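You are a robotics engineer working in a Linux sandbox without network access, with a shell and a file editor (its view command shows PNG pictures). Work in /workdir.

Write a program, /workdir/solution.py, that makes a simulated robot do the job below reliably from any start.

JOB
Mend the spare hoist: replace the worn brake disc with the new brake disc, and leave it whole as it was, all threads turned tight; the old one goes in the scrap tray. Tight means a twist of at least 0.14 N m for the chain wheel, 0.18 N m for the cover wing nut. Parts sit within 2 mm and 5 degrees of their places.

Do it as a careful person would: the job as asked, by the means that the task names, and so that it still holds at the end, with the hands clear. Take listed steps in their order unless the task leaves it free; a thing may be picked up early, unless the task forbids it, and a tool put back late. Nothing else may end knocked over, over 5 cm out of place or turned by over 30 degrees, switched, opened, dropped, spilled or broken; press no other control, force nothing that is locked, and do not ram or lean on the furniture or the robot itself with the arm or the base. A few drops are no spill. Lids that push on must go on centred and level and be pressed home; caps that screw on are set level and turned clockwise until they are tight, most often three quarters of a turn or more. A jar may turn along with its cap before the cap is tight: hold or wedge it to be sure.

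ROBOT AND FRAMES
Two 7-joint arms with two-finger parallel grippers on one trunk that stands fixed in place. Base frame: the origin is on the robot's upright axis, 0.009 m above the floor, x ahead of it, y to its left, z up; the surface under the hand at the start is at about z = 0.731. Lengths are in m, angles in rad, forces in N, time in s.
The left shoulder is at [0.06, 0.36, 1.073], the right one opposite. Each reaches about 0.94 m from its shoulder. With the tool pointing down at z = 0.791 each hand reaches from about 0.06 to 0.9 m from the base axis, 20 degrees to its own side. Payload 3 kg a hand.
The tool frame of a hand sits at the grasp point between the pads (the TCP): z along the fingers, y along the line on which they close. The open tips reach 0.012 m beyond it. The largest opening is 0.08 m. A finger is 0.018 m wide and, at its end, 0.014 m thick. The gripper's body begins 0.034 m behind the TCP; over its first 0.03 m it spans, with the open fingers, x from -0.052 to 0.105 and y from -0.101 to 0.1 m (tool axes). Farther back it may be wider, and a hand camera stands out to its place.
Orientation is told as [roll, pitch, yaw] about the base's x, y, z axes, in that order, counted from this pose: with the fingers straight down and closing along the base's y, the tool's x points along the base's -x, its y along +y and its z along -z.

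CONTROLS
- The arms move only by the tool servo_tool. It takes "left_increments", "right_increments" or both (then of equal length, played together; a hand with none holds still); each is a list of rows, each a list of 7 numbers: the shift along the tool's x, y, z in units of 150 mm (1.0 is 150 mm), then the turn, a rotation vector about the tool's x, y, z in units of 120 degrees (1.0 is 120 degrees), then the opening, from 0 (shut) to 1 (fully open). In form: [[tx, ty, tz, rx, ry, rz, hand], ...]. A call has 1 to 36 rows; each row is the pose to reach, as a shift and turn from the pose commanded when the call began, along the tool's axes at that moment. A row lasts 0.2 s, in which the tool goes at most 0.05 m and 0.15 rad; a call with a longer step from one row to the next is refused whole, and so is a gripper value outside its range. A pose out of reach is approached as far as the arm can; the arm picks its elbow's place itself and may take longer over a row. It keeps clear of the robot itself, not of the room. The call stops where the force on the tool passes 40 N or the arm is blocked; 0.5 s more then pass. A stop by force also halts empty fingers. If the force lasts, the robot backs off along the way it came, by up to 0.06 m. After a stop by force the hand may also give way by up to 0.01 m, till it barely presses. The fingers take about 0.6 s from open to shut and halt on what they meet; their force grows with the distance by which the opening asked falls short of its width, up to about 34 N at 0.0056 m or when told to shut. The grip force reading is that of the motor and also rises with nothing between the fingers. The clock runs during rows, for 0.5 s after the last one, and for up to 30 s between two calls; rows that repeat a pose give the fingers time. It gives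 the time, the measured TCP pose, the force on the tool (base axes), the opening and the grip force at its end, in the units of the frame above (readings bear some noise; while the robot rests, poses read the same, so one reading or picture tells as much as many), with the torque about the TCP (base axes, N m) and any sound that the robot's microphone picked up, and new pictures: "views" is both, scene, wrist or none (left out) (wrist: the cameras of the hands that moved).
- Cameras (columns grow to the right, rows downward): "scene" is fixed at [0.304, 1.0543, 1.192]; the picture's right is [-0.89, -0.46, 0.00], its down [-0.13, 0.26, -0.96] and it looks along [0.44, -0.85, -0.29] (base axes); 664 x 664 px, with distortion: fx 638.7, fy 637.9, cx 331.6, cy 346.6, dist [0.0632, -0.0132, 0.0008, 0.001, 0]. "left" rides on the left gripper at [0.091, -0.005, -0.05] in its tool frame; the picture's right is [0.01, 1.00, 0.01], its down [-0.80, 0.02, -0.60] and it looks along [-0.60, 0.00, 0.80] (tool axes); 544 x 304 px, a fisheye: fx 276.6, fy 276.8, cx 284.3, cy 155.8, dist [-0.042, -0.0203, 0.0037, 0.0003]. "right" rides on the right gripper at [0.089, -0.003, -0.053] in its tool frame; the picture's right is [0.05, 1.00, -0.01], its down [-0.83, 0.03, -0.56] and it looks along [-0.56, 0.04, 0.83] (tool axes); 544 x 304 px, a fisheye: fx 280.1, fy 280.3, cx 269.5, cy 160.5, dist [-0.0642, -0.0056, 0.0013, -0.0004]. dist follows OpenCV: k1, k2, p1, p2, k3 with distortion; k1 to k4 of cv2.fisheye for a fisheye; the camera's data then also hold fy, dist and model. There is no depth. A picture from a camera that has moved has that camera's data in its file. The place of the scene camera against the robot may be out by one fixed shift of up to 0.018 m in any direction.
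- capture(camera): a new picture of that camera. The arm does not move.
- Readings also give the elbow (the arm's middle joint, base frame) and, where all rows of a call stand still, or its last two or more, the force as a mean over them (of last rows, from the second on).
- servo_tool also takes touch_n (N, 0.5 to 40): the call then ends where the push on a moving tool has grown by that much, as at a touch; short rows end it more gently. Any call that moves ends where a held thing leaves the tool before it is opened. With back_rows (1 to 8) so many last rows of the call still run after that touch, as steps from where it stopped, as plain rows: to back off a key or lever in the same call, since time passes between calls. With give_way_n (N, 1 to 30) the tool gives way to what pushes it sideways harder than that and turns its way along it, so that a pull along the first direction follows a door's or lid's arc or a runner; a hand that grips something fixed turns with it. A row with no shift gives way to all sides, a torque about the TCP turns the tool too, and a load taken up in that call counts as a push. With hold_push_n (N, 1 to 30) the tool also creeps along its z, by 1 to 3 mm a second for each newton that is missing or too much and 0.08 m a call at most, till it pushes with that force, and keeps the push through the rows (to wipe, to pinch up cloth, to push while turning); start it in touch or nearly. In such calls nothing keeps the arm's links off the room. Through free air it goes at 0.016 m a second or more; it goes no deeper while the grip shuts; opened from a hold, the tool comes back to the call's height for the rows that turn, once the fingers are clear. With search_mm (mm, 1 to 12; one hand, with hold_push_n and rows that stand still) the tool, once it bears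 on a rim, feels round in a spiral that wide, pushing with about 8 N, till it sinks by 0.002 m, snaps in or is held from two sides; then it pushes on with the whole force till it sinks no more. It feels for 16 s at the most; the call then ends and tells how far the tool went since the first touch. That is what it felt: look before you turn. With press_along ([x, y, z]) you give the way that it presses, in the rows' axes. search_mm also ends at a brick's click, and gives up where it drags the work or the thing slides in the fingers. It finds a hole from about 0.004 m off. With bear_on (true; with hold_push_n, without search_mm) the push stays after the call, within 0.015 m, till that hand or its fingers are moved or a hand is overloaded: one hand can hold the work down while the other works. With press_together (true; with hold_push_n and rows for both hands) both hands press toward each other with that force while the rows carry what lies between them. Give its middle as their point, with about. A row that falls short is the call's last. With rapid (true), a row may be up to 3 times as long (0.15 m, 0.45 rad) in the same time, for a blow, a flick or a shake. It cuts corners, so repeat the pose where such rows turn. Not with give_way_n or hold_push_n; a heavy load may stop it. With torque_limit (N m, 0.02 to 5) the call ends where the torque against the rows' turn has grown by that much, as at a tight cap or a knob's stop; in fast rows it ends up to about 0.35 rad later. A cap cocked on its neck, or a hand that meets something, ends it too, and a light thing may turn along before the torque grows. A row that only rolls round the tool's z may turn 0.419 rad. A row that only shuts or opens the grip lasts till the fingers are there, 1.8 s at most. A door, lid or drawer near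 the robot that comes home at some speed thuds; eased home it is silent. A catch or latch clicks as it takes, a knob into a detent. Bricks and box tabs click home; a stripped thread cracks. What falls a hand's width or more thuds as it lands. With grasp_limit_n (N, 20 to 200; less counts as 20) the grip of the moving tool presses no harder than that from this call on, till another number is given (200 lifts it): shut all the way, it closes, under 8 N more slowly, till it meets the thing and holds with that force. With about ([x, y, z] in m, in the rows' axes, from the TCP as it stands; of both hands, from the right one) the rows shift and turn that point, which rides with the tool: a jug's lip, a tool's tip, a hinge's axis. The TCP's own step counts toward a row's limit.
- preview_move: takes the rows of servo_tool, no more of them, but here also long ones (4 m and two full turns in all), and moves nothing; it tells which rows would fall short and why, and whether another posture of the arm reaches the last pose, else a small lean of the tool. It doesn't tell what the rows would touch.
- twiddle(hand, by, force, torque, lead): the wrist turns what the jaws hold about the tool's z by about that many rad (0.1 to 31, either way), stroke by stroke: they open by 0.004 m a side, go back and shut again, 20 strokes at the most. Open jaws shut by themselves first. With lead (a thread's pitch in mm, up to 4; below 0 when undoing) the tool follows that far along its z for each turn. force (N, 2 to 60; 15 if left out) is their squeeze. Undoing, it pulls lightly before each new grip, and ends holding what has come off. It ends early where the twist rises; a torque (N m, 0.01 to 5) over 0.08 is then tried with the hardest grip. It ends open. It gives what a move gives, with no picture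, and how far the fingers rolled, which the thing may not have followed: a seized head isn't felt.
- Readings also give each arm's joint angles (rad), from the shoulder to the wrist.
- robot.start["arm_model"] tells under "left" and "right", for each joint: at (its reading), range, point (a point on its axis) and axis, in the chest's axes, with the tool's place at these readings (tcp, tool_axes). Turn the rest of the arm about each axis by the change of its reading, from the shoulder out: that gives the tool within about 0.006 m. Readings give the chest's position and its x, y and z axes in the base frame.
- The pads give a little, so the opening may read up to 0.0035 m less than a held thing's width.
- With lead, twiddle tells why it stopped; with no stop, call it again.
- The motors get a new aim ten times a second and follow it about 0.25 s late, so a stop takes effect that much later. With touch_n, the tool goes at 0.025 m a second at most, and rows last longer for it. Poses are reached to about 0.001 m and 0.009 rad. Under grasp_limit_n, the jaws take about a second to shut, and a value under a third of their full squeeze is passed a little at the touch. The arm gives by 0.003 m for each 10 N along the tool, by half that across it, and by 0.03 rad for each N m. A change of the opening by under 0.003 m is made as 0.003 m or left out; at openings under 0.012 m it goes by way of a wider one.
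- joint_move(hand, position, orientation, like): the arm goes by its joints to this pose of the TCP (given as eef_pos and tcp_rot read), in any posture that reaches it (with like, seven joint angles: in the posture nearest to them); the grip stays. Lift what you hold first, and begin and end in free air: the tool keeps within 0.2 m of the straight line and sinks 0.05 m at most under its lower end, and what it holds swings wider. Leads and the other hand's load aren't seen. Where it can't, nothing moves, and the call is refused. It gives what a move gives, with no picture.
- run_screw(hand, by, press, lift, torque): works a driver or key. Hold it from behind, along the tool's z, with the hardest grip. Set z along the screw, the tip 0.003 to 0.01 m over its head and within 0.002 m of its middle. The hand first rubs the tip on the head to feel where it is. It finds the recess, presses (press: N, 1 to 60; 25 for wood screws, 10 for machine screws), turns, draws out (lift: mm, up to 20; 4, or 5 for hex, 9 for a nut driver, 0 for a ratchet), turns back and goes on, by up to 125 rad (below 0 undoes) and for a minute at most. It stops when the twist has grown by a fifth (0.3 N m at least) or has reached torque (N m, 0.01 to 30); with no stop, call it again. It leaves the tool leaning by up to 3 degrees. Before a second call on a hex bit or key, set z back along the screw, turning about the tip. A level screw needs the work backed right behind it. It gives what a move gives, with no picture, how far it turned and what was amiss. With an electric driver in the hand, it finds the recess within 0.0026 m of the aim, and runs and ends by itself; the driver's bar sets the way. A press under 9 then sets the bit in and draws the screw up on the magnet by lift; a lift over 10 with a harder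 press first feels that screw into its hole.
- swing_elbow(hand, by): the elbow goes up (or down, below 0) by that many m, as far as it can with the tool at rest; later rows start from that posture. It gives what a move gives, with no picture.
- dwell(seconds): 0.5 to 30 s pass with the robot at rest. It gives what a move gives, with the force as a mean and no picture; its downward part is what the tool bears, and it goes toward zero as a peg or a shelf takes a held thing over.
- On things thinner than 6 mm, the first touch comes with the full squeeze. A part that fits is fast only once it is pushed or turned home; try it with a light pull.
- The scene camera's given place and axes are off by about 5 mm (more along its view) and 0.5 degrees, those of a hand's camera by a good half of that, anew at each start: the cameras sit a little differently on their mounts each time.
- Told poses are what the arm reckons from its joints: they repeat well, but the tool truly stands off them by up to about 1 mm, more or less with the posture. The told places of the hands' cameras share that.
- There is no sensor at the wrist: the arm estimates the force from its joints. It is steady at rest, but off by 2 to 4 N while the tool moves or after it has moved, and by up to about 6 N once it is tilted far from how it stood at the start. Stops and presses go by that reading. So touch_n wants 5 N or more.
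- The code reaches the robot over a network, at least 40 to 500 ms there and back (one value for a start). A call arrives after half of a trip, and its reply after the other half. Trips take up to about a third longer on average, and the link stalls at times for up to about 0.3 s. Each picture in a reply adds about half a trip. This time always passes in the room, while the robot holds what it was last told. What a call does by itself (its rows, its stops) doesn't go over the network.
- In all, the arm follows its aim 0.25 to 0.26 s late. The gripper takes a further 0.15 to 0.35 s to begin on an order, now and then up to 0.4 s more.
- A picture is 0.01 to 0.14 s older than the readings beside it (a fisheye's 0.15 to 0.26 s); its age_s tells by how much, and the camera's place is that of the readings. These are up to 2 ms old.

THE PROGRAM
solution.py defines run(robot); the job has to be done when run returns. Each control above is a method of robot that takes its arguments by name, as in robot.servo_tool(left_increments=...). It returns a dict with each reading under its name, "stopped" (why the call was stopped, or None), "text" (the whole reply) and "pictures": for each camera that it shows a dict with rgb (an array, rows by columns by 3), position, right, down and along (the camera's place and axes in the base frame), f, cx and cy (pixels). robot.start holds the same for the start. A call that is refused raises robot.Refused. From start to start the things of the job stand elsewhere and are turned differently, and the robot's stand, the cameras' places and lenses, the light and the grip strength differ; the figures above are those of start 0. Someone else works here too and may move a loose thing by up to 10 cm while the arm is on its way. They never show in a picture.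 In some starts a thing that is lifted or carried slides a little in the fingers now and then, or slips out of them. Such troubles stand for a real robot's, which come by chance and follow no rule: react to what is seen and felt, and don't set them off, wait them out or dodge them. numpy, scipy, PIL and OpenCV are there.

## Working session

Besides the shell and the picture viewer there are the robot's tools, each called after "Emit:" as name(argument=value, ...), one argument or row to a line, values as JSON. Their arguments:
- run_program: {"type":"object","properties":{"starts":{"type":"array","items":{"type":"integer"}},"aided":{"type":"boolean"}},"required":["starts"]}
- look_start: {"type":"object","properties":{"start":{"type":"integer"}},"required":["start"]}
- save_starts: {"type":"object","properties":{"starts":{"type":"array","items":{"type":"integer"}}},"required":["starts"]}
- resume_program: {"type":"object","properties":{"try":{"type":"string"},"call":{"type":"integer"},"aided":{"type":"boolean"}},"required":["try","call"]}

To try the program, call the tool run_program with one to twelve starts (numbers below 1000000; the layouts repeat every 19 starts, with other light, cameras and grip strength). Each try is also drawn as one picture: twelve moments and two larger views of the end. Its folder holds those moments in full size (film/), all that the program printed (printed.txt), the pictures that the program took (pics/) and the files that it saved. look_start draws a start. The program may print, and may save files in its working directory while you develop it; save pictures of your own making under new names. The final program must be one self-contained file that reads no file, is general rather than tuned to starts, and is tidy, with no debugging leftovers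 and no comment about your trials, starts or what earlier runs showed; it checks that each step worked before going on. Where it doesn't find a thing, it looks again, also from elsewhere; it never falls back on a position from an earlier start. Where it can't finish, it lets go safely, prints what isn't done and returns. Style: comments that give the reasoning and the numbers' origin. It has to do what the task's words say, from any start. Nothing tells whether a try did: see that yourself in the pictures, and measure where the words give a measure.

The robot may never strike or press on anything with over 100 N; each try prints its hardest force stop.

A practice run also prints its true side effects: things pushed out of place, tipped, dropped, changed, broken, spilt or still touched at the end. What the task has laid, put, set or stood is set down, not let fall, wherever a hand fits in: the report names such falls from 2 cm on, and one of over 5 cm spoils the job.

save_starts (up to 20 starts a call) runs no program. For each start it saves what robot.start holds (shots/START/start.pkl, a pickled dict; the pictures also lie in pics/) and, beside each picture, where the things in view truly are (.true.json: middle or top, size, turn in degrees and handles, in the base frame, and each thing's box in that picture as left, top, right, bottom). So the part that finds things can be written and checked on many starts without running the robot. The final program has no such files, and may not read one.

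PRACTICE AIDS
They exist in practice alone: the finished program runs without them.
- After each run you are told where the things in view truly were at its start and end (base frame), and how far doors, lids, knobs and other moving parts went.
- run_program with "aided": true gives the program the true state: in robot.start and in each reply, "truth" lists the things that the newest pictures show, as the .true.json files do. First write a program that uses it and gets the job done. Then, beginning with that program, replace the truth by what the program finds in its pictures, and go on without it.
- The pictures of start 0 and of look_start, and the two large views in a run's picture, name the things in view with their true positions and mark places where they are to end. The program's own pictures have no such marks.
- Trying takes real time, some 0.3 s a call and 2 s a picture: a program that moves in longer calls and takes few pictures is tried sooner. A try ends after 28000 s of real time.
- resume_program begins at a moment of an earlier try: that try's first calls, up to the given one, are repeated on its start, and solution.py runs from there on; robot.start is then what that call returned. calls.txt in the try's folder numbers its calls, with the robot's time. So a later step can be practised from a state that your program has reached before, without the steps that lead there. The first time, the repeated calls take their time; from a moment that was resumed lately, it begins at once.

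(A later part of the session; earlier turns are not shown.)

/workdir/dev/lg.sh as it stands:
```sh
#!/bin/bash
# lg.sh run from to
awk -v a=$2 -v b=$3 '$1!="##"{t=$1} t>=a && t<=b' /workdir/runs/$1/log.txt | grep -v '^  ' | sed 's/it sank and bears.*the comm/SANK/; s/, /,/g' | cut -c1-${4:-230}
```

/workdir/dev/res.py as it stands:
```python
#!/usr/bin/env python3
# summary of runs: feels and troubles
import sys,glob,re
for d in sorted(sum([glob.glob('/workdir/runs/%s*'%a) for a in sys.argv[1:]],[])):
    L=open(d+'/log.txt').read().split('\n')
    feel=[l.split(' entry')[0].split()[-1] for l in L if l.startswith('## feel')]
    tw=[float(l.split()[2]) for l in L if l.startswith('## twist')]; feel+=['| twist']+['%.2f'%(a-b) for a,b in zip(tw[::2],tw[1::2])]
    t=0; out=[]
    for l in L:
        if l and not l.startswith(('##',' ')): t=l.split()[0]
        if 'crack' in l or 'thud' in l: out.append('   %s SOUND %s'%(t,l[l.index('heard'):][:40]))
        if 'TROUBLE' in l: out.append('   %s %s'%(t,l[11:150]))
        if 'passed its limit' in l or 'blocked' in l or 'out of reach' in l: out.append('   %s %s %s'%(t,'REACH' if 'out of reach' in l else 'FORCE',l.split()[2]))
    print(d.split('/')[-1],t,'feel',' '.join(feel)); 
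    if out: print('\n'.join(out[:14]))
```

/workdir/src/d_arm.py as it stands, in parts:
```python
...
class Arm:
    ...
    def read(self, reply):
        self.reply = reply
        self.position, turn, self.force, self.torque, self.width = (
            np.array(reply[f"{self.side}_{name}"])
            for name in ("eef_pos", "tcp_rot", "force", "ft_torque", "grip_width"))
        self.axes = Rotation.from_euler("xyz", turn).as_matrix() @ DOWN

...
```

Emit:
run_program(
  starts=[124,125,126,128,129,130,131,132,133,134,135,136],
)

```text
start 124: the program ran to its end; ended at 1558 s after 654 calls; force stops 0; side effects: none; picture: runs/036_start124/film.png
truly, at the start (base frame, m): bronze backing ring middle [0.656, 0.035, 0.841], turned -86.0 degrees; ratchet middle [0.656, 0.035, 0.849], turned -86.0 degrees; new brake disc middle [0.585, 0.251, 0.767], turned -128.0 degrees; hoist cover middle [0.656, 0.035, 0.893], turned -86.0 degrees; chain wheel middle [0.656, 0.035, 0.877], turned -86.0 degrees; cover wing nut middle [0.651, 0.101, 0.899], turned -63.0 degrees; cover wing nut middle [0.661, -0.03, 0.898], turned 50.0 degrees; worn brake disc middle [0.656, 0.035, 0.856], turned -86.0 degrees; hoist scrap top [0.702, -0.219, 0.752], turned -76.0 degrees; disc rest middle [0.583, 0.255, 0.756], turned -115.0 degrees; scrap tray middle [0.702, -0.219, 0.762], turned -76.0 degrees
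truly, at the end (base frame, m): bronze backing ring middle [0.656, 0.035, 0.841], turned -86.0 degrees; ratchet middle [0.656, 0.035, 0.849], turned -86.0 degrees; new brake disc middle [0.657, 0.036, 0.856], turned -142.0 degrees; hoist cover middle [0.657, 0.035, 0.893], turned -86.0 degrees; chain wheel middle [0.656, 0.035, 0.877], turned 109.0 degrees; cover wing nut middle [0.651, 0.101, 0.896], turned 65.0 degrees; cover wing nut middle [0.661, -0.03, 0.896], turned -168.0 degrees; worn brake disc middle [0.707, -0.22, 0.755], turned -124.0 degrees; hoist scrap top [0.702, -0.219, 0.752], turned -76.0 degrees
Trouble with the chain wheel: it slipped out of the left hand.
The hoist is mended.

start 125: the program ran to its end; ended at 1553 s after 660 calls; force stops 0; side effects: none; picture: runs/036_start125/film.png
truly, at the start (base frame, m): bronze backing ring middle [0.653, -0.028, 0.831], turned -92.0 degrees; ratchet middle [0.653, -0.028, 0.838], turned -92.0 degrees; new brake disc middle [0.609, 0.228, 0.763], turned 86.0 degrees; hoist cover middle [0.653, -0.028, 0.88], turned -92.0 degrees; chain wheel middle [0.653, -0.028, 0.865], turned -92.0 degrees; cover wing nut middle [0.655, 0.034, 0.884], turned 16.0 degrees; cover wing nut middle [0.651, -0.09, 0.885], turned -84.0 degrees; worn brake disc middle [0.653, -0.028, 0.846], turned -92.0 degrees; hoist scrap top [0.562, -0.351, 0.747], turned -128.0 degrees; scrap tray middle [0.562, -0.351, 0.757], turned -128.0 degrees; disc rest middle [0.612, 0.227, 0.752], turned -94.0 degrees
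truly, at the end (base frame, m): bronze backing ring middle [0.653, -0.028, 0.831], turned -92.0 degrees; ratchet middle [0.653, -0.028, 0.838], turned -92.0 degrees; new brake disc middle [0.653, -0.029, 0.846], turned 69.0 degrees; hoist cover middle [0.653, -0.028, 0.88], turned -92.0 degrees; chain wheel middle [0.653, -0.028, 0.865], turned 97.0 degrees; cover wing nut middle [0.655, 0.034, 0.884], turned -126.0 degrees; cover wing nut middle [0.651, -0.09, 0.884], turned -171.0 degrees; worn brake disc middle [0.562, -0.349, 0.75], turned -118.0 degrees; hoist scrap top [0.562, -0.351, 0.747], turned -128.0 degrees; scrap tray middle [0.562, -0.351, 0.757], turned -128.0 degrees
The hoist is mended.

start 126: the program ran to its end; ended at 1400 s after 650 calls; force stops 0; side effects: none; picture: runs/036_start126/film.png
truly, at the start (base frame, m): bronze backing ring middle [0.764, 0.063, 0.833], turned -96.0 degrees; ratchet middle [0.764, 0.063, 0.84], turned -96.0 degrees; new brake disc middle [0.625, 0.246, 0.765], turned 81.0 degrees; hoist cover middle [0.764, 0.063, 0.881], turned -96.0 degrees; chain wheel middle [0.764, 0.063, 0.866], turned -96.0 degrees; cover wing nut middle [0.771, 0.124, 0.884], turned -96.0 degrees; cover wing nut middle [0.758, 0.002, 0.884], turned -96.0 degrees; worn brake disc middle [0.764, 0.063, 0.847], turned -96.0 degrees; hoist scrap top [0.642, -0.199, 0.75], turned -147.0 degrees; disc rest middle [0.627, 0.247, 0.754], turned -111.0 degrees; scrap tray middle [0.642, -0.199, 0.76], turned -147.0 degrees
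truly, at the end (base frame, m): bronze backing ring middle [0.764, 0.063, 0.833], turned -96.0 degrees; ratchet middle [0.765, 0.063, 0.84], turned -96.0 degrees; new brake disc middle [0.765, 0.063, 0.847], turned 57.0 degrees; hoist cover middle [0.765, 0.062, 0.881], turned -96.0 degrees; chain wheel middle [0.764, 0.063, 0.866], turned 166.0 degrees; cover wing nut middle [0.771, 0.124, 0.884], turned 98.0 degrees; cover wing nut middle [0.758, 0.002, 0.884], turned -126.0 degrees; worn brake disc middle [0.643, -0.198, 0.753], turned -105.0 degrees; hoist scrap top [0.642, -0.199, 0.75], turned -147.0 degrees
The hoist is mended.

start 128: the program ran to its end; ended at 1548 s after 696 calls; force stops 1, the hardest at 50 N; side effects: none; picture: runs/036_start128/film.png
truly, at the start (base frame, m): bronze backing ring middle [0.728, 0.089, 0.839], turned -96.0 degrees; ratchet middle [0.728, 0.089, 0.847], turned -97.0 degrees; new brake disc middle [0.798, 0.233, 0.767], turned -127.0 degrees; hoist cover middle [0.728, 0.089, 0.891], turned -96.0 degrees; chain wheel middle [0.728, 0.089, 0.875], turned -96.0 degrees; cover wing nut middle [0.735, 0.154, 0.895], turned -132.0 degrees; cover wing nut middle [0.72, 0.023, 0.897], turned -37.0 degrees; hoist scrap top [0.757, -0.297, 0.751], turned -143.0 degrees; scrap tray middle [0.757, -0.297, 0.761], turned -143.0 degrees
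truly, at the end (base frame, m): bronze backing ring middle [0.728, 0.089, 0.839], turned -97.0 degrees; ratchet middle [0.728, 0.089, 0.847], turned -97.0 degrees; hoist cover middle [0.728, 0.089, 0.891], turned -96.0 degrees; chain wheel middle [0.728, 0.089, 0.875], turned 20.0 degrees; cover wing nut middle [0.735, 0.154, 0.894], turned 93.0 degrees; cover wing nut middle [0.72, 0.023, 0.894], turned -93.0 degrees; worn brake disc middle [0.759, -0.297, 0.754], turned -115.0 degrees; hoist scrap top [0.758, -0.297, 0.751], turned -143.0 degrees
Trouble with the chain wheel: it slipped out of the left hand.
The hoist is mended.

start 129: the program ran to its end; ended at 1599 s after 668 calls; force stops 0; side effects: none; picture: runs/036_start129/film.png
truly, at the start (base frame, m): bronze backing ring middle [0.693, -0.058, 0.83], turned -92.0 degrees; ratchet middle [0.693, -0.058, 0.837], turned -92.0 degrees; new brake disc middle [0.575, 0.196, 0.758], turned 45.0 degrees; hoist cover middle [0.693, -0.058, 0.881], turned -92.0 degrees; chain wheel middle [0.693, -0.058, 0.866], turned -92.0 degrees; cover wing nut middle [0.695, 0.008, 0.887], turned 92.0 degrees; cover wing nut middle [0.691, -0.124, 0.885], turned -92.0 degrees; worn brake disc middle [0.693, -0.058, 0.845], turned -92.0 degrees; hoist scrap top [0.822, -0.346, 0.741], turned -85.0 degrees; disc rest middle [0.575, 0.196, 0.746], turned -135.0 degrees
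truly, at the end (base frame, m): bronze backing ring middle [0.693, -0.058, 0.83], turned -92.0 degrees; ratchet middle [0.693, -0.058, 0.837], turned -92.0 degrees; new brake disc middle [0.693, -0.059, 0.845], turned 30.0 degrees; hoist cover middle [0.694, -0.058, 0.881], turned -91.0 degrees; chain wheel middle [0.693, -0.058, 0.866], turned 38.0 degrees; cover wing nut middle [0.695, 0.008, 0.885], turned 48.0 degrees; cover wing nut middle [0.691, -0.124, 0.885], turned 3.0 degrees; worn brake disc middle [0.821, -0.344, 0.744], turned -119.0 degrees; hoist scrap top [0.822, -0.346, 0.741], turned -85.0 degrees
The hoist is mended.

start 130: the program ran to its end; ended at 1410 s after 625 calls; force stops 0; side effects: none; picture: runs/036_start130/film.png
truly, at the start (base frame, m): bronze backing ring middle [0.657, 0.061, 0.821], turned -86.0 degrees; ratchet middle [0.657, 0.061, 0.828], turned -86.0 degrees; new brake disc middle [0.501, 0.25, 0.755], turned 105.0 degrees; hoist cover middle [0.657, 0.061, 0.869], turned -86.0 degrees; chain wheel middle [0.657, 0.061, 0.855], turned -86.0 degrees; cover wing nut middle [0.653, 0.122, 0.874], turned 49.0 degrees; cover wing nut middle [0.66, 0.0, 0.872], turned -86.0 degrees; worn brake disc middle [0.657, 0.061, 0.835], turned -86.0 degrees; hoist scrap top [0.753, -0.321, 0.739], turned -85.0 degrees; disc rest middle [0.501, 0.254, 0.744], turned -83.0 degrees; hoist leaflet middle [0.916, 0.369, 0.874], turned -74.0 degrees
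truly, at the end (base frame, m): bronze backing ring middle [0.657, 0.061, 0.821], turned -86.0 degrees; ratchet middle [0.657, 0.061, 0.828], turned -86.0 degrees; new brake disc middle [0.657, 0.061, 0.835], turned 95.0 degrees; hoist cover middle [0.657, 0.061, 0.869], turned -86.0 degrees; chain wheel middle [0.657, 0.061, 0.855], turned 105.0 degrees; cover wing nut middle [0.653, 0.122, 0.872], turned 75.0 degrees; cover wing nut middle [0.66, 0.0, 0.872], turned 11.0 degrees; worn brake disc middle [0.754, -0.319, 0.742], turned -116.0 degrees; hoist scrap top [0.753, -0.321, 0.739], turned -85.0 degrees; disc rest middle [0.501, 0.254, 0.744], turned -83.0 degrees
The hoist is mended.

start 131: the program ran to its end; ended at 1452 s after 640 calls; force stops 0; side effects: none; picture: runs/036_start131/film.png
truly, at the start (base frame, m): bronze backing ring middle [0.724, -0.003, 0.83], turned -97.0 degrees; ratchet middle [0.724, -0.003, 0.837], turned -97.0 degrees; new brake disc middle [0.725, 0.228, 0.759], turned -88.0 degrees; hoist cover middle [0.724, -0.003, 0.879], turned -97.0 degrees; chain wheel middle [0.724, -0.003, 0.864], turned -97.0 degrees; cover wing nut middle [0.732, 0.06, 0.885], turned 165.0 degrees; cover wing nut middle [0.716, -0.067, 0.883], turned -97.0 degrees; worn brake disc middle [0.724, -0.003, 0.844], turned -97.0 degrees; hoist scrap top [0.806, -0.294, 0.744], turned -98.0 degrees; disc rest middle [0.73, 0.229, 0.748], turned -69.0 degrees
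truly, at the end (base frame, m): bronze backing ring middle [0.724, -0.003, 0.83], turned -97.0 degrees; ratchet middle [0.724, -0.003, 0.837], turned -97.0 degrees; new brake disc middle [0.724, -0.003, 0.844], turned -115.0 degrees; hoist cover middle [0.725, -0.003, 0.879], turned -97.0 degrees; chain wheel middle [0.724, -0.003, 0.864], turned 148.0 degrees; cover wing nut middle [0.732, 0.06, 0.883], turned -85.0 degrees; cover wing nut middle [0.716, -0.067, 0.883], turned -145.0 degrees; worn brake disc middle [0.808, -0.293, 0.747], turned -114.0 degrees; hoist scrap top [0.806, -0.294, 0.744], turned -98.0 degrees
The hoist is mended.

start 132: the program ran to its end; ended at 1462 s after 646 calls; force stops 0; side effects: none; picture: runs/036_start132/film.png
truly, at the start (base frame, m): bronze backing ring middle [0.663, 0.099, 0.836], turned -85.0 degrees; ratchet middle [0.663, 0.099, 0.843], turned -85.0 degrees; new brake disc middle [0.63, 0.339, 0.767], turned -105.0 degrees; hoist cover middle [0.663, 0.099, 0.886], turned -85.0 degrees; chain wheel middle [0.663, 0.099, 0.871], turned -85.0 degrees; cover wing nut middle [0.658, 0.162, 0.892], turned -71.0 degrees; cover wing nut middle [0.668, 0.035, 0.89], turned 133.0 degrees; worn brake disc middle [0.663, 0.099, 0.851], turned -85.0 degrees; hoist scrap top [0.798, -0.158, 0.751], turned -91.0 degrees; disc rest middle [0.627, 0.34, 0.756], turned -124.0 degrees; hoist leaflet middle [0.81, 0.473, 0.878], turned -75.0 degrees
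truly, at the end (base frame, m): bronze backing ring middle [0.663, 0.099, 0.836], turned -85.0 degrees; ratchet middle [0.663, 0.099, 0.843], turned -85.0 degrees; new brake disc middle [0.663, 0.098, 0.851], turned -131.0 degrees; hoist cover middle [0.663, 0.099, 0.886], turned -85.0 degrees; chain wheel middle [0.663, 0.099, 0.871], turned 8.0 degrees; cover wing nut middle [0.658, 0.162, 0.889], turned -77.0 degrees; cover wing nut middle [0.668, 0.035, 0.889], turned -86.0 degrees; worn brake disc middle [0.798, -0.157, 0.753], turned -104.0 degrees; hoist scrap top [0.798, -0.158, 0.751], turned -91.0 degrees; disc rest middle [0.627, 0.34, 0.756], turned -124.0 degrees
The hoist is mended.

start 133: the program ran to its end; ended at 1543 s after 658 calls; force stops 0; side effects: none; picture: runs/036_start133/film.png
truly, at the start (base frame, m): bronze backing ring middle [0.732, 0.133, 0.819], turned -85.0 degrees; ratchet middle [0.732, 0.133, 0.826], turned -85.0 degrees; new brake disc middle [0.721, 0.386, 0.75], turned 64.0 degrees; hoist cover middle [0.732, 0.133, 0.868], turned -85.0 degrees; chain wheel middle [0.732, 0.133, 0.853], turned -85.0 degrees; cover wing nut middle [0.726, 0.195, 0.873], turned 176.0 degrees; cover wing nut middle [0.738, 0.071, 0.872], turned -91.0 degrees; worn brake disc middle [0.732, 0.133, 0.833], turned -85.0 degrees; hoist scrap top [0.646, -0.1, 0.735], turned -69.0 degrees; scrap tray middle [0.646, -0.1, 0.745], turned -69.0 degrees
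truly, at the end (base frame, m): bronze backing ring middle [0.732, 0.133, 0.819], turned -85.0 degrees; ratchet middle [0.732, 0.133, 0.826], turned -85.0 degrees; new brake disc middle [0.732, 0.133, 0.833], turned 39.0 degrees; hoist cover middle [0.732, 0.133, 0.868], turned -85.0 degrees; chain wheel middle [0.732, 0.133, 0.853], turned 159.0 degrees; cover wing nut middle [0.726, 0.195, 0.871], turned 38.0 degrees; cover wing nut middle [0.738, 0.071, 0.871], turned -161.0 degrees; worn brake disc middle [0.647, -0.099, 0.738], turned -96.0 degrees; hoist scrap top [0.646, -0.1, 0.735], turned -69.0 degrees
The hoist is mended.

start 134: the program ran to its end; ended at 1910 s after 740 calls; force stops 0; side effects: none; picture: runs/036_start134/film.png
truly, at the start (base frame, m): bronze backing ring middle [0.733, 0.042, 0.828], turned -93.0 degrees; ratchet middle [0.733, 0.042, 0.835], turned -93.0 degrees; new brake disc middle [0.584, 0.237, 0.762], turned -125.0 degrees; hoist cover middle [0.733, 0.042, 0.876], turned -93.0 degrees; chain wheel middle [0.733, 0.042, 0.861], turned -93.0 degrees; cover wing nut middle [0.736, 0.103, 0.881], turned 163.0 degrees; cover wing nut middle [0.729, -0.019, 0.879], turned -93.0 degrees; worn brake disc middle [0.733, 0.042, 0.842], turned -93.0 degrees; hoist scrap top [0.671, -0.317, 0.745], turned -48.0 degrees; disc rest middle [0.584, 0.237, 0.75], turned -123.0 degrees; scrap tray middle [0.671, -0.317, 0.755], turned -48.0 degrees
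truly, at the end (base frame, m): bronze backing ring middle [0.733, 0.042, 0.828], turned -93.0 degrees; ratchet middle [0.733, 0.042, 0.835], turned -93.0 degrees; new brake disc middle [0.733, 0.042, 0.842], turned -114.0 degrees; hoist cover middle [0.733, 0.042, 0.876], turned -93.0 degrees; chain wheel middle [0.733, 0.042, 0.861], turned 158.0 degrees; cover wing nut middle [0.736, 0.103, 0.879], turned -75.0 degrees; cover wing nut middle [0.729, -0.019, 0.879], turned -101.0 degrees; worn brake disc middle [0.672, -0.316, 0.748], turned -116.0 degrees; hoist scrap top [0.671, -0.317, 0.745], turned -48.0 degrees
Trouble with the wing nut: it slipped out of the left hand.
Trouble with the new disc: it slipped out of the left hand.
Trouble with the chain wheel: it slipped out of the left hand.
Trouble with the cover: the fingers did not close on it squarely.
The hoist is mended.

start 135: the program ran to its end; ended at 1481 s after 614 calls; force stops 0; side effects: none; picture: runs/036_start135/film.png
truly, at the start (base frame, m): bronze backing ring middle [0.704, 0.059, 0.82], turned -89.0 degrees; ratchet middle [0.704, 0.059, 0.827], turned -89.0 degrees; new brake disc middle [0.734, 0.224, 0.752], turned -74.0 degrees; hoist cover middle [0.704, 0.059, 0.869], turned -89.0 degrees; chain wheel middle [0.704, 0.059, 0.854], turned -89.0 degrees; cover wing nut middle [0.703, 0.121, 0.873], turned -95.0 degrees; cover wing nut middle [0.705, -0.003, 0.873], turned -41.0 degrees; worn brake disc middle [0.704, 0.059, 0.834], turned -89.0 degrees; hoist scrap top [0.594, -0.226, 0.737], turned -107.0 degrees; scrap tray middle [0.594, -0.226, 0.748], turned -107.0 degrees; disc rest middle [0.731, 0.224, 0.741], turned -72.0 degrees
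truly, at the end (base frame, m): bronze backing ring middle [0.704, 0.059, 0.82], turned -89.0 degrees; ratchet middle [0.704, 0.059, 0.827], turned -89.0 degrees; new brake disc middle [0.704, 0.059, 0.834], turned -37.0 degrees; hoist cover middle [0.703, 0.059, 0.869], turned -89.0 degrees; chain wheel middle [0.704, 0.059, 0.854], turned 79.0 degrees; cover wing nut middle [0.703, 0.121, 0.872], turned 168.0 degrees; cover wing nut middle [0.705, -0.003, 0.872], turned -73.0 degrees; worn brake disc middle [0.594, -0.226, 0.74], turned -106.0 degrees; hoist scrap top [0.594, -0.226, 0.737], turned -107.0 degrees
The hoist is mended.

start 136: the program ran to its end; ended at 1462 s after 595 calls; force stops 0; side effects: none; picture: runs/036_start136/film.png
truly, at the start (base frame, m): bronze backing ring middle [0.727, -0.095, 0.829], turned -94.0 degrees; ratchet middle [0.727, -0.095, 0.836], turned -94.0 degrees; new brake disc middle [0.703, 0.089, 0.761], turned 80.0 degrees; hoist cover middle [0.727, -0.095, 0.877], turned -94.0 degrees; chain wheel middle [0.727, -0.095, 0.863], turned -94.0 degrees; cover wing nut middle [0.731, -0.034, 0.883], turned 132.0 degrees; cover wing nut middle [0.722, -0.157, 0.881], turned -94.0 degrees; hoist scrap top [0.85, -0.327, 0.747], turned -98.0 degrees; disc rest middle [0.703, 0.089, 0.751], turned -100.0 degrees
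truly, at the end (base frame, m): bronze backing ring middle [0.727, -0.095, 0.829], turned -94.0 degrees; ratchet middle [0.727, -0.095, 0.836], turned -94.0 degrees; new brake disc middle [0.727, -0.095, 0.843], turned 70.0 degrees; hoist cover middle [0.727, -0.095, 0.877], turned -95.0 degrees; chain wheel middle [0.727, -0.095, 0.863], turned 169.0 degrees; cover wing nut middle [0.731, -0.034, 0.881], turned -123.0 degrees; cover wing nut middle [0.722, -0.157, 0.881], turned -135.0 degrees; worn brake disc middle [0.851, -0.327, 0.749], turned -118.0 degrees; hoist scrap top [0.85, -0.327, 0.747], turned -98.0 degrees
The hoist is mended.
```

```bash
cd /workdir; dev/res.py 036; awk '/## feel new disc/{n++} n==2{print} /## feel chain/{exit}' runs/036_start135/log.txt | grep -E 'start_thread|turn_to|twist|shut|feel' | grep -v 'twists_tight/twist ' | sed 's/, /,/g; s/j=\[[^]]*\]//; s/screw_on\///' | cut -c1-170
```

```text
036_start124 1558 feel 0.2 -0.9 -0.1 -0.4 0.9 0.1 -0.2 -0.2 0.2 | twist 0.46 0.40 0.60 0.46 0.69
   833 screw_on/take_up/take_stop it slipped out of the left hand
036_start125 1553 feel -0.2 -0.7 -0.5 -0.4 1.1 -0.3 -0.2 -0.4 -0.4 | twist 0.10 0.52 0.47 0.54 0.76 0.53 0.72
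036_start126 1400 feel -0.1 0.7 0.0 -0.0 1.2 -0.1 0.1 -0.2 -0.6 | twist 0.15 0.22 0.58 0.44 0.68 0.25 0.57
036_start128 1548 feel -0.1 0.8 -0.0 -0.1 1.2 -0.0 0.0 -0.2 -0.4 | twist -0.01 0.11 0.18 0.40 0.19 0.66 0.26 0.81
   803 SOUND heard: thud'] 
   803 start_thread/slip_on/travel/take_stop it slipped out of the left hand
   883 FORCE screw_on/grip_anew/let_go/open_to
036_start129 1598 feel -0.2 0.7 -0.7 -0.2 1.0 -0.2 0.0 -1.0 -0.1 | twist 0.07 0.39 0.29 0.52 0.78 0.28 0.56
036_start130 1410 feel 0.3 0.5 0.0 -0.0 1.2 -0.1 -0.1 -0.1 0.0 | twist 0.01 0.18 0.49 0.59 0.14 0.48 0.66
036_start131 1452 feel 0.1 0.4 0.3 0.2 1.4 0.3 0.0 0.3 0.1 | twist 0.19 -0.02 0.63 0.70 0.52 0.75
036_start132 1462 feel -0.8 1.4 0.1 -0.1 1.4 0.1 0.0 -0.3 -0.5 | twist 0.56 0.43 0.80 0.42 0.73
036_start133 1543 feel -0.1 0.3 -0.2 -0.1 1.1 -0.3 0.0 -0.5 -0.4 | twist 0.59 0.28 0.56 0.36 0.41 0.61
036_start134 1909 feel 0.1 0.5 -0.6 -0.0 0.0 1.4 0.0 0.0 -0.2 -0.1 | twist 0.20 0.63 0.42 0.58 0.36 0.60
   322 SOUND heard: thud'] 
   322 put_aside/set_down/travel/take_stop it slipped out of the left hand
   944 SOUND heard: thud'] 
   944 lay_on/slip_on/travel/take_stop it slipped out of the left hand
   1081 screw_on/take_up/take_stop it slipped out of the left hand
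   1331 lay_on/take_up/shut the fingers did not close on it squarely
036_start135 1481 feel 0.1 0.0 0.1 0.1 1.3 -0.0 -0.1 -0.1 -0.1 | twist 0.16 0.55 0.52 0.61 0.47 0.63
036_start136 1461 feel -0.3 -0.9 -0.0 0.3 1.6 0.3 0.4 0.1 0.2 | twist 0.43 0.39 0.73 0.29 0.64
## feel new disc 0.1 entry 0.0
829 L take_up/shut p=[0.5691,0.0065,0.77] r=[-0.004,0.002,-1.99] F=[-0.1,0.6,0.5] Tz=-0.05 w=0.0355/37    
834 L take_up/shut p=[0.5688,0.006,0.9491] r=[-0.004,0.002,-1.99] F=[0.6,0.3,-4.1] Tz=-0.09 w=0.0355/37    
838 L start_thread/slip_on/travel p=[0.7044,0.0592,0.9488] r=[0.0,0.0,0.365] F=[1.5,0.2,-1.7] Tz=-0.09 w=0.0355/37    
840 L start_thread/slip_on/travel/creep p=[0.7042,0.0595,0.9341] r=[0.0,0.002,0.374] F=[2.1,0.6,-2.1] Tz=-0.12 w=0.0355/37    
842 L start_thread/slip_on p=[0.7042,0.0594,0.9341] r=[0.0,0.002,0.374] F=[2.1,0.5,-2.1] Tz=-0.13 w=0.0355/37    
850 L start_thread/slip_on/touch p=[0.7037,0.0598,0.8908] r=[0.002,0.002,0.374] F=[-0.4,-1.5,-3.1] Tz=0.00 w=0.0355/37    
852 L start_thread/slip_on/touch p=[0.7033,0.0594,0.8839] r=[0.0,0.002,0.374] F=[0.6,-1.6,-3.3] Tz=-0.05 w=0.0353/37  TOUCH  
853 L start_thread/slip_on/touch p=[0.7033,0.0594,0.8839] r=[0.0,0.002,0.374] F=[0.7,-1.8,-3.8] Tz=-0.10 w=0.0353/37  TOUCH  
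859 L start_thread p=[0.7036,0.0595,0.8812] r=[0.0,0.002,-2.773] F=[-1.4,-0.3,-0.8] Tz=0.04 w=0.0353/37    
860 L start_thread/comes_up p=[0.7036,0.0595,0.8812] r=[0.0,-0.002,-2.773] F=[1.6,-2.3,-11.3] Tz=0.04 w=0.0353/37    
867 L grip_anew/shut p=[0.7038,0.0596,0.8814] r=[0.003,-0.002,0.368] F=[1.9,-0.6,0.7] Tz=-0.10 w=0.0355/38    
870 L turn_to p=[0.7031,0.0594,0.8785] r=[0.0,0.003,-2.78] F=[-2.7,0.5,4.6] Tz=-0.06 w=0.0355/37    
876 L grip_anew/shut p=[0.7035,0.0596,0.8783] r=[0.006,-0.002,0.372] F=[1.8,-1.9,0.4] Tz=-0.07 w=0.0355/37    
884 L turn_to p=[0.7033,0.0594,0.8772] r=[0.005,-0.002,-1.063] F=[0.8,0.9,4.6] Tz=-0.14 w=0.0355/37    
893 L turn_to p=[0.7034,0.0594,0.8756] r=[0.0,0.003,-2.492] F=[2.6,-0.6,2.2] Tz=0.01 w=0.0355/37    
896 L turn_to p=[0.7033,0.0594,0.8753] r=[0.0,0.005,-2.772] F=[2.7,-1.9,2.0] Tz=-0.02 w=0.0353/37    
902 L grip_anew/shut p=[0.7036,0.0596,0.8745] r=[0.005,-0.007,0.37] F=[0.9,-0.3,0.1] Tz=-0.17 w=0.0355/37    
910 L turn_to p=[0.7036,0.0596,0.8739] r=[0.004,0.0,-0.551] F=[-0.3,-1.0,1.1] Tz=-0.19 w=0.0355/37  TORQUE  
912 L twists_tight/turn_to p=[0.7036,0.0596,0.8739] r=[0.003,0.0,-0.599] F=[0.4,-1.5,0.9] Tz=0.21 w=0.0355/37    
## twist 0.1325
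918 L twists_tight/let_go/open_to p=[0.7036,0.0596,0.874] r=[0.004,0.0,-0.609] F=[0.5,-1.1,0.9] Tz=-0.03 w=0.0493/0    
## twist -0.0275
925 L twists_tight/shut p=[0.7036,0.0596,0.8739] r=[0.004,0.0,-0.609] F=[0.9,-1.3,0.9] Tz=0.05 w=0.0355/37    
930 L turn_to p=[0.7037,0.0594,0.8739] r=[0.0,-0.004,-0.977] F=[1.6,0.3,0.7] Tz=-0.07 w=0.0344/37  TORQUE  
931 L twists_tight/turn_to p=[0.7037,0.0594,0.8739] r=[0.0,-0.003,-1.024] F=[1.8,-1.3,0.5] Tz=0.56 w=0.0346/36    
## twist 0.43
938 L twists_tight/let_go/open_to p=[0.7037,0.0595,0.8739] r=[0.0,-0.004,-1.046] F=[1.2,-0.2,0.4] Tz=-0.11 w=0.0486/0    
## twist -0.115
945 L check_seat/feel_top/travel p=[0.7038,0.0597,0.9486] r=[0.0,0.0,-0.637] F=[1.5,-0.7,-0.3] Tz=-0.13 w=0.0216/0    
948 L check_seat/feel_top/travel/creep p=[0.7037,0.0594,0.8942] r=[0.0,0.0,-0.638] F=[0.7,-0.8,-0.2] Tz=-0.01 w=0.0216/0    
951 L check_seat/feel_top/touch p=[0.7033,0.0595,0.8827] r=[0.0,0.0,-0.638] F=[1.0,-1.1,1.3] Tz=0.01 w=0.0216/0  TOUCH  
953 L check_seat/feel_top/touch p=[0.7032,0.0595,0.8827] r=[0.0,0.0,-0.638] F=[0.8,-1.1,1.1] Tz=0.04 w=0.0216/0  TOUCH  
## feel chain wheel 0.1 entry 0.0105
```

```bash
cd /workdir && cat > dev/slips.py <<'E'
import glob,re,sys,numpy as np
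for d in sorted(sum([glob.glob('/workdir/runs/%s*'%a) for a in sys.argv[1:]],[])):
    t=open(d+'/log.txt').read(); m=re.search(r'## survey (\S+) (\S+) (\S+) (\[.*?\])',t)
    if not m: continue
    dome=np.array(eval(m[4])); L=t.split('\n')
    for i,l in enumerate(L):
        if 'left the tool' in l:
            p=np.array(eval(re.search(r'p=(\[.*?\])',l)[1])); f=[x for x in L[i:i+80] if x.startswith('## fit')]
            print(d.split('/')[-1],l.split()[2],(p-dome).round(3),f and (f[0].split('[')[0][7:],(np.array(eval('['+f[0].split('[')[1])[:3])-dome).round(3).tolist()))
E
python3 dev/slips.py 029 032 033 034 036; dev/lg.sh 036_start128 868 892 200
```

```text
032_start17 put_aside/set_down/travel/creep [-0.19  -0.    -0.043] ('chain wheel ', [-0.191, -0.0, -0.162])
033_start10 screw_on/take_up [-0.283 -0.014 -0.091] ('chain wheel ', [-0.281, -0.014, -0.166])
033_start10 screw_on/start_thread/slip_on/travel [-0.129  0.093  0.059] ('wing nut ', [-0.138, 0.096, -0.166])
033_start17 put_aside/set_down/travel/creep [-0.19  -0.11   0.016] ('wing nut ', [-0.191, -0.11, -0.161])
033_start17 screw_on/take_up [-0.188 -0.11   0.06 ] ('wing nut ', [-0.185, -0.11, -0.161])
034_start115 screw_on/take_up [-0.19   0.001 -0.077] ('chain wheel ', [-0.191, 0.001, -0.155])
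036_start124 screw_on/take_up [-0.191  0.002 -0.078] ('chain wheel ', [-0.191, 0.001, -0.166])
036_start128 screw_on/start_thread/slip_on/travel [-0.123  0.     0.06 ] ('chain wheel ', [-0.14, 0.002, -0.166])
036_start134 put_aside/set_down/travel [-0.238 -0.051  0.06 ] ('wing nut ', [-0.198, -0.032, -0.155])
036_start134 lay_on/slip_on/travel [-0.004  0.005  0.061] ('new disc ', [-0.136, 0.058, -0.155])
036_start134 screw_on/take_up [-0.19   0.002 -0.094] ('chain wheel ', [-0.191, 0.002, -0.155])
875 L screw_on/start_thread/slip_on p=[0.7272,0.0885,0.9084] r=[0.0,-0.005,0.381] F=[8.6,-5.8,1.6] Tz=0.01 w=0.0377/34 j=[-0.1,0.0,1.0,0.7]  ['went: [0.0001,0.0,-0.0003]'] 
880 L screw_on/start_thread p=[0.7285,0.0892,0.9025] r=[0.018,0.019,-2.763] F=[-1.8,1.0,32.7] Tz=0.07 w=0.0377/34 j=[0.5,-0.4,1.0,-2.2]   
882 L screw_on/start_thread/comes_up p=[0.7285,0.0892,0.9025] r=[0.017,0.017,-2.765] F=[2.4,-1.0,23.1] Tz=0.10 w=0.0377/34 j=[0.5,-0.4,1.0,-2.2]   
883 L screw_on/grip_anew/let_go/open_to p=[0.7286,0.0894,0.9015] r=[0.016,0.019,-2.768] F=[-1.3,0.2,5.3] Tz=0.11 w=0.0451/1 j=[0.5,-0.4,1.0,-2.2] the force on the tool passed its limit at 50 N (the re
884 L screw_on/grip_anew/let_go/open_to p=[0.7287,0.0891,0.9014] r=[0.0,-0.004,-2.77] F=[-0.9,-1.1,2.6] Tz=-0.02 w=0.0509/0 j=[0.5,-0.4,1.0,-2.2]   
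888 L screw_on/grip_anew p=[0.728,0.0886,0.9055] r=[-0.004,0.007,0.37] F=[0.3,-2.0,-0.8] Tz=0.06 w=0.0509/0 j=[-0.0,0.0,1.0,0.7]   
889 L screw_on/grip_anew/shut p=[0.7277,0.089,0.9055] r=[0.002,-0.001,0.37] F=[-3.3,0.3,0.7] Tz=0.01 w=0.0377/34 j=[-0.0,0.0,1.0,0.7]   
892 L screw_on/turn_to p=[0.7277,0.089,0.9024] r=[0.0,-0.001,-2.77] F=[0.8,-1.8,-0.1] Tz=-0.07 w=0.0377/34 j=[0.5,-0.4,1.0,-2.2]   
```

```bash
cd /workdir && dev/lg.sh 036_start128 835 876 200 | sed 's/j=\[[^]]*\]//; s/screw_on\///'; grep -h 'screw_on/start_thread p' runs/03[346]*/log.txt | sed 's/.*F=\[[^,]*, [^,]*, \([^]]*\)\].*w=0.0\(.\).*/\2 \1/' | sort -k1,1 -k2,2n | awk '{a[$1]=a[$1]" "int($2)} END{for(k in a)print k":"a[k]}'
```

```text
837 L take_up/creep p=[0.5878,0.0918,0.7843] r=[0.002,0.0,-0.714] F=[-0.7,-0.1,0.5] Tz=0.08 w=0.0506/0    
838 L take_up/shut p=[0.5878,0.092,0.7845] r=[-0.004,0.002,-0.714] F=[1.3,-1.1,1.0] Tz=0.04 w=0.0377/34    
842 L take_up p=[0.5879,0.0926,0.9726] r=[-0.005,0.002,-0.714] F=[-0.3,-2.0,-3.4] Tz=-0.08 w=0.0377/34    
843 L take_up/shut p=[0.5879,0.0926,0.9725] r=[-0.005,0.002,-0.714] F=[-0.1,-2.0,-3.4] Tz=-0.09 w=0.0377/34    
846 L start_thread/slip_on/travel p=[0.7277,0.0887,0.9726] r=[0.002,0.0,0.367] F=[-1.1,-0.9,-3.8] Tz=-0.02 w=0.0377/34    
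848 L start_thread/slip_on/travel/creep p=[0.7279,0.0888,0.9589] r=[0.002,0.0,0.367] F=[-1.1,-1.4,-3.0] Tz=0.07 w=0.0377/34    
849 L start_thread/slip_on p=[0.728,0.0889,0.9588] r=[0.002,0.0,0.375] F=[-1.3,-2.2,-4.2] Tz=-0.14 w=0.0377/34    
855 L start_thread/slip_on/touch p=[0.7283,0.0885,0.9302] r=[0.002,0.002,0.375] F=[1.2,-1.7,-1.7] Tz=-0.03 w=0.0377/34  TOUCH  
856 L start_thread/slip_on/touch p=[0.7278,0.0891,0.9298] r=[0.002,0.002,0.375] F=[-0.3,-0.8,-2.7] Tz=-0.09 w=0.0377/34  TOUCH  
875 L start_thread/slip_on p=[0.7272,0.0885,0.9084] r=[0.0,-0.005,0.381] F=[8.6,-5.8,1.6] Tz=0.01 w=0.0377/34   ['went: [0.0001,0.0,-0.0003]'] 
1: -1 -1 -1 -1 -1 0 0 0 0 0 0 0 0 0 0 0 0 0 0 0 0 0 0 0 0 0 0 0 0 1 1 1 1 1 1 1 1 1 1 1 1 1 1 1 1 1 1 2 2 2 2 2 2 2 3 3 3 3
3: -4 -4 -3 -3 -2 -2 -2 -2 -2 -2 -2 -2 -1 -1 -1 -1 -1 -1 0 0 0 0 0 0 0 1 1 1 32
```

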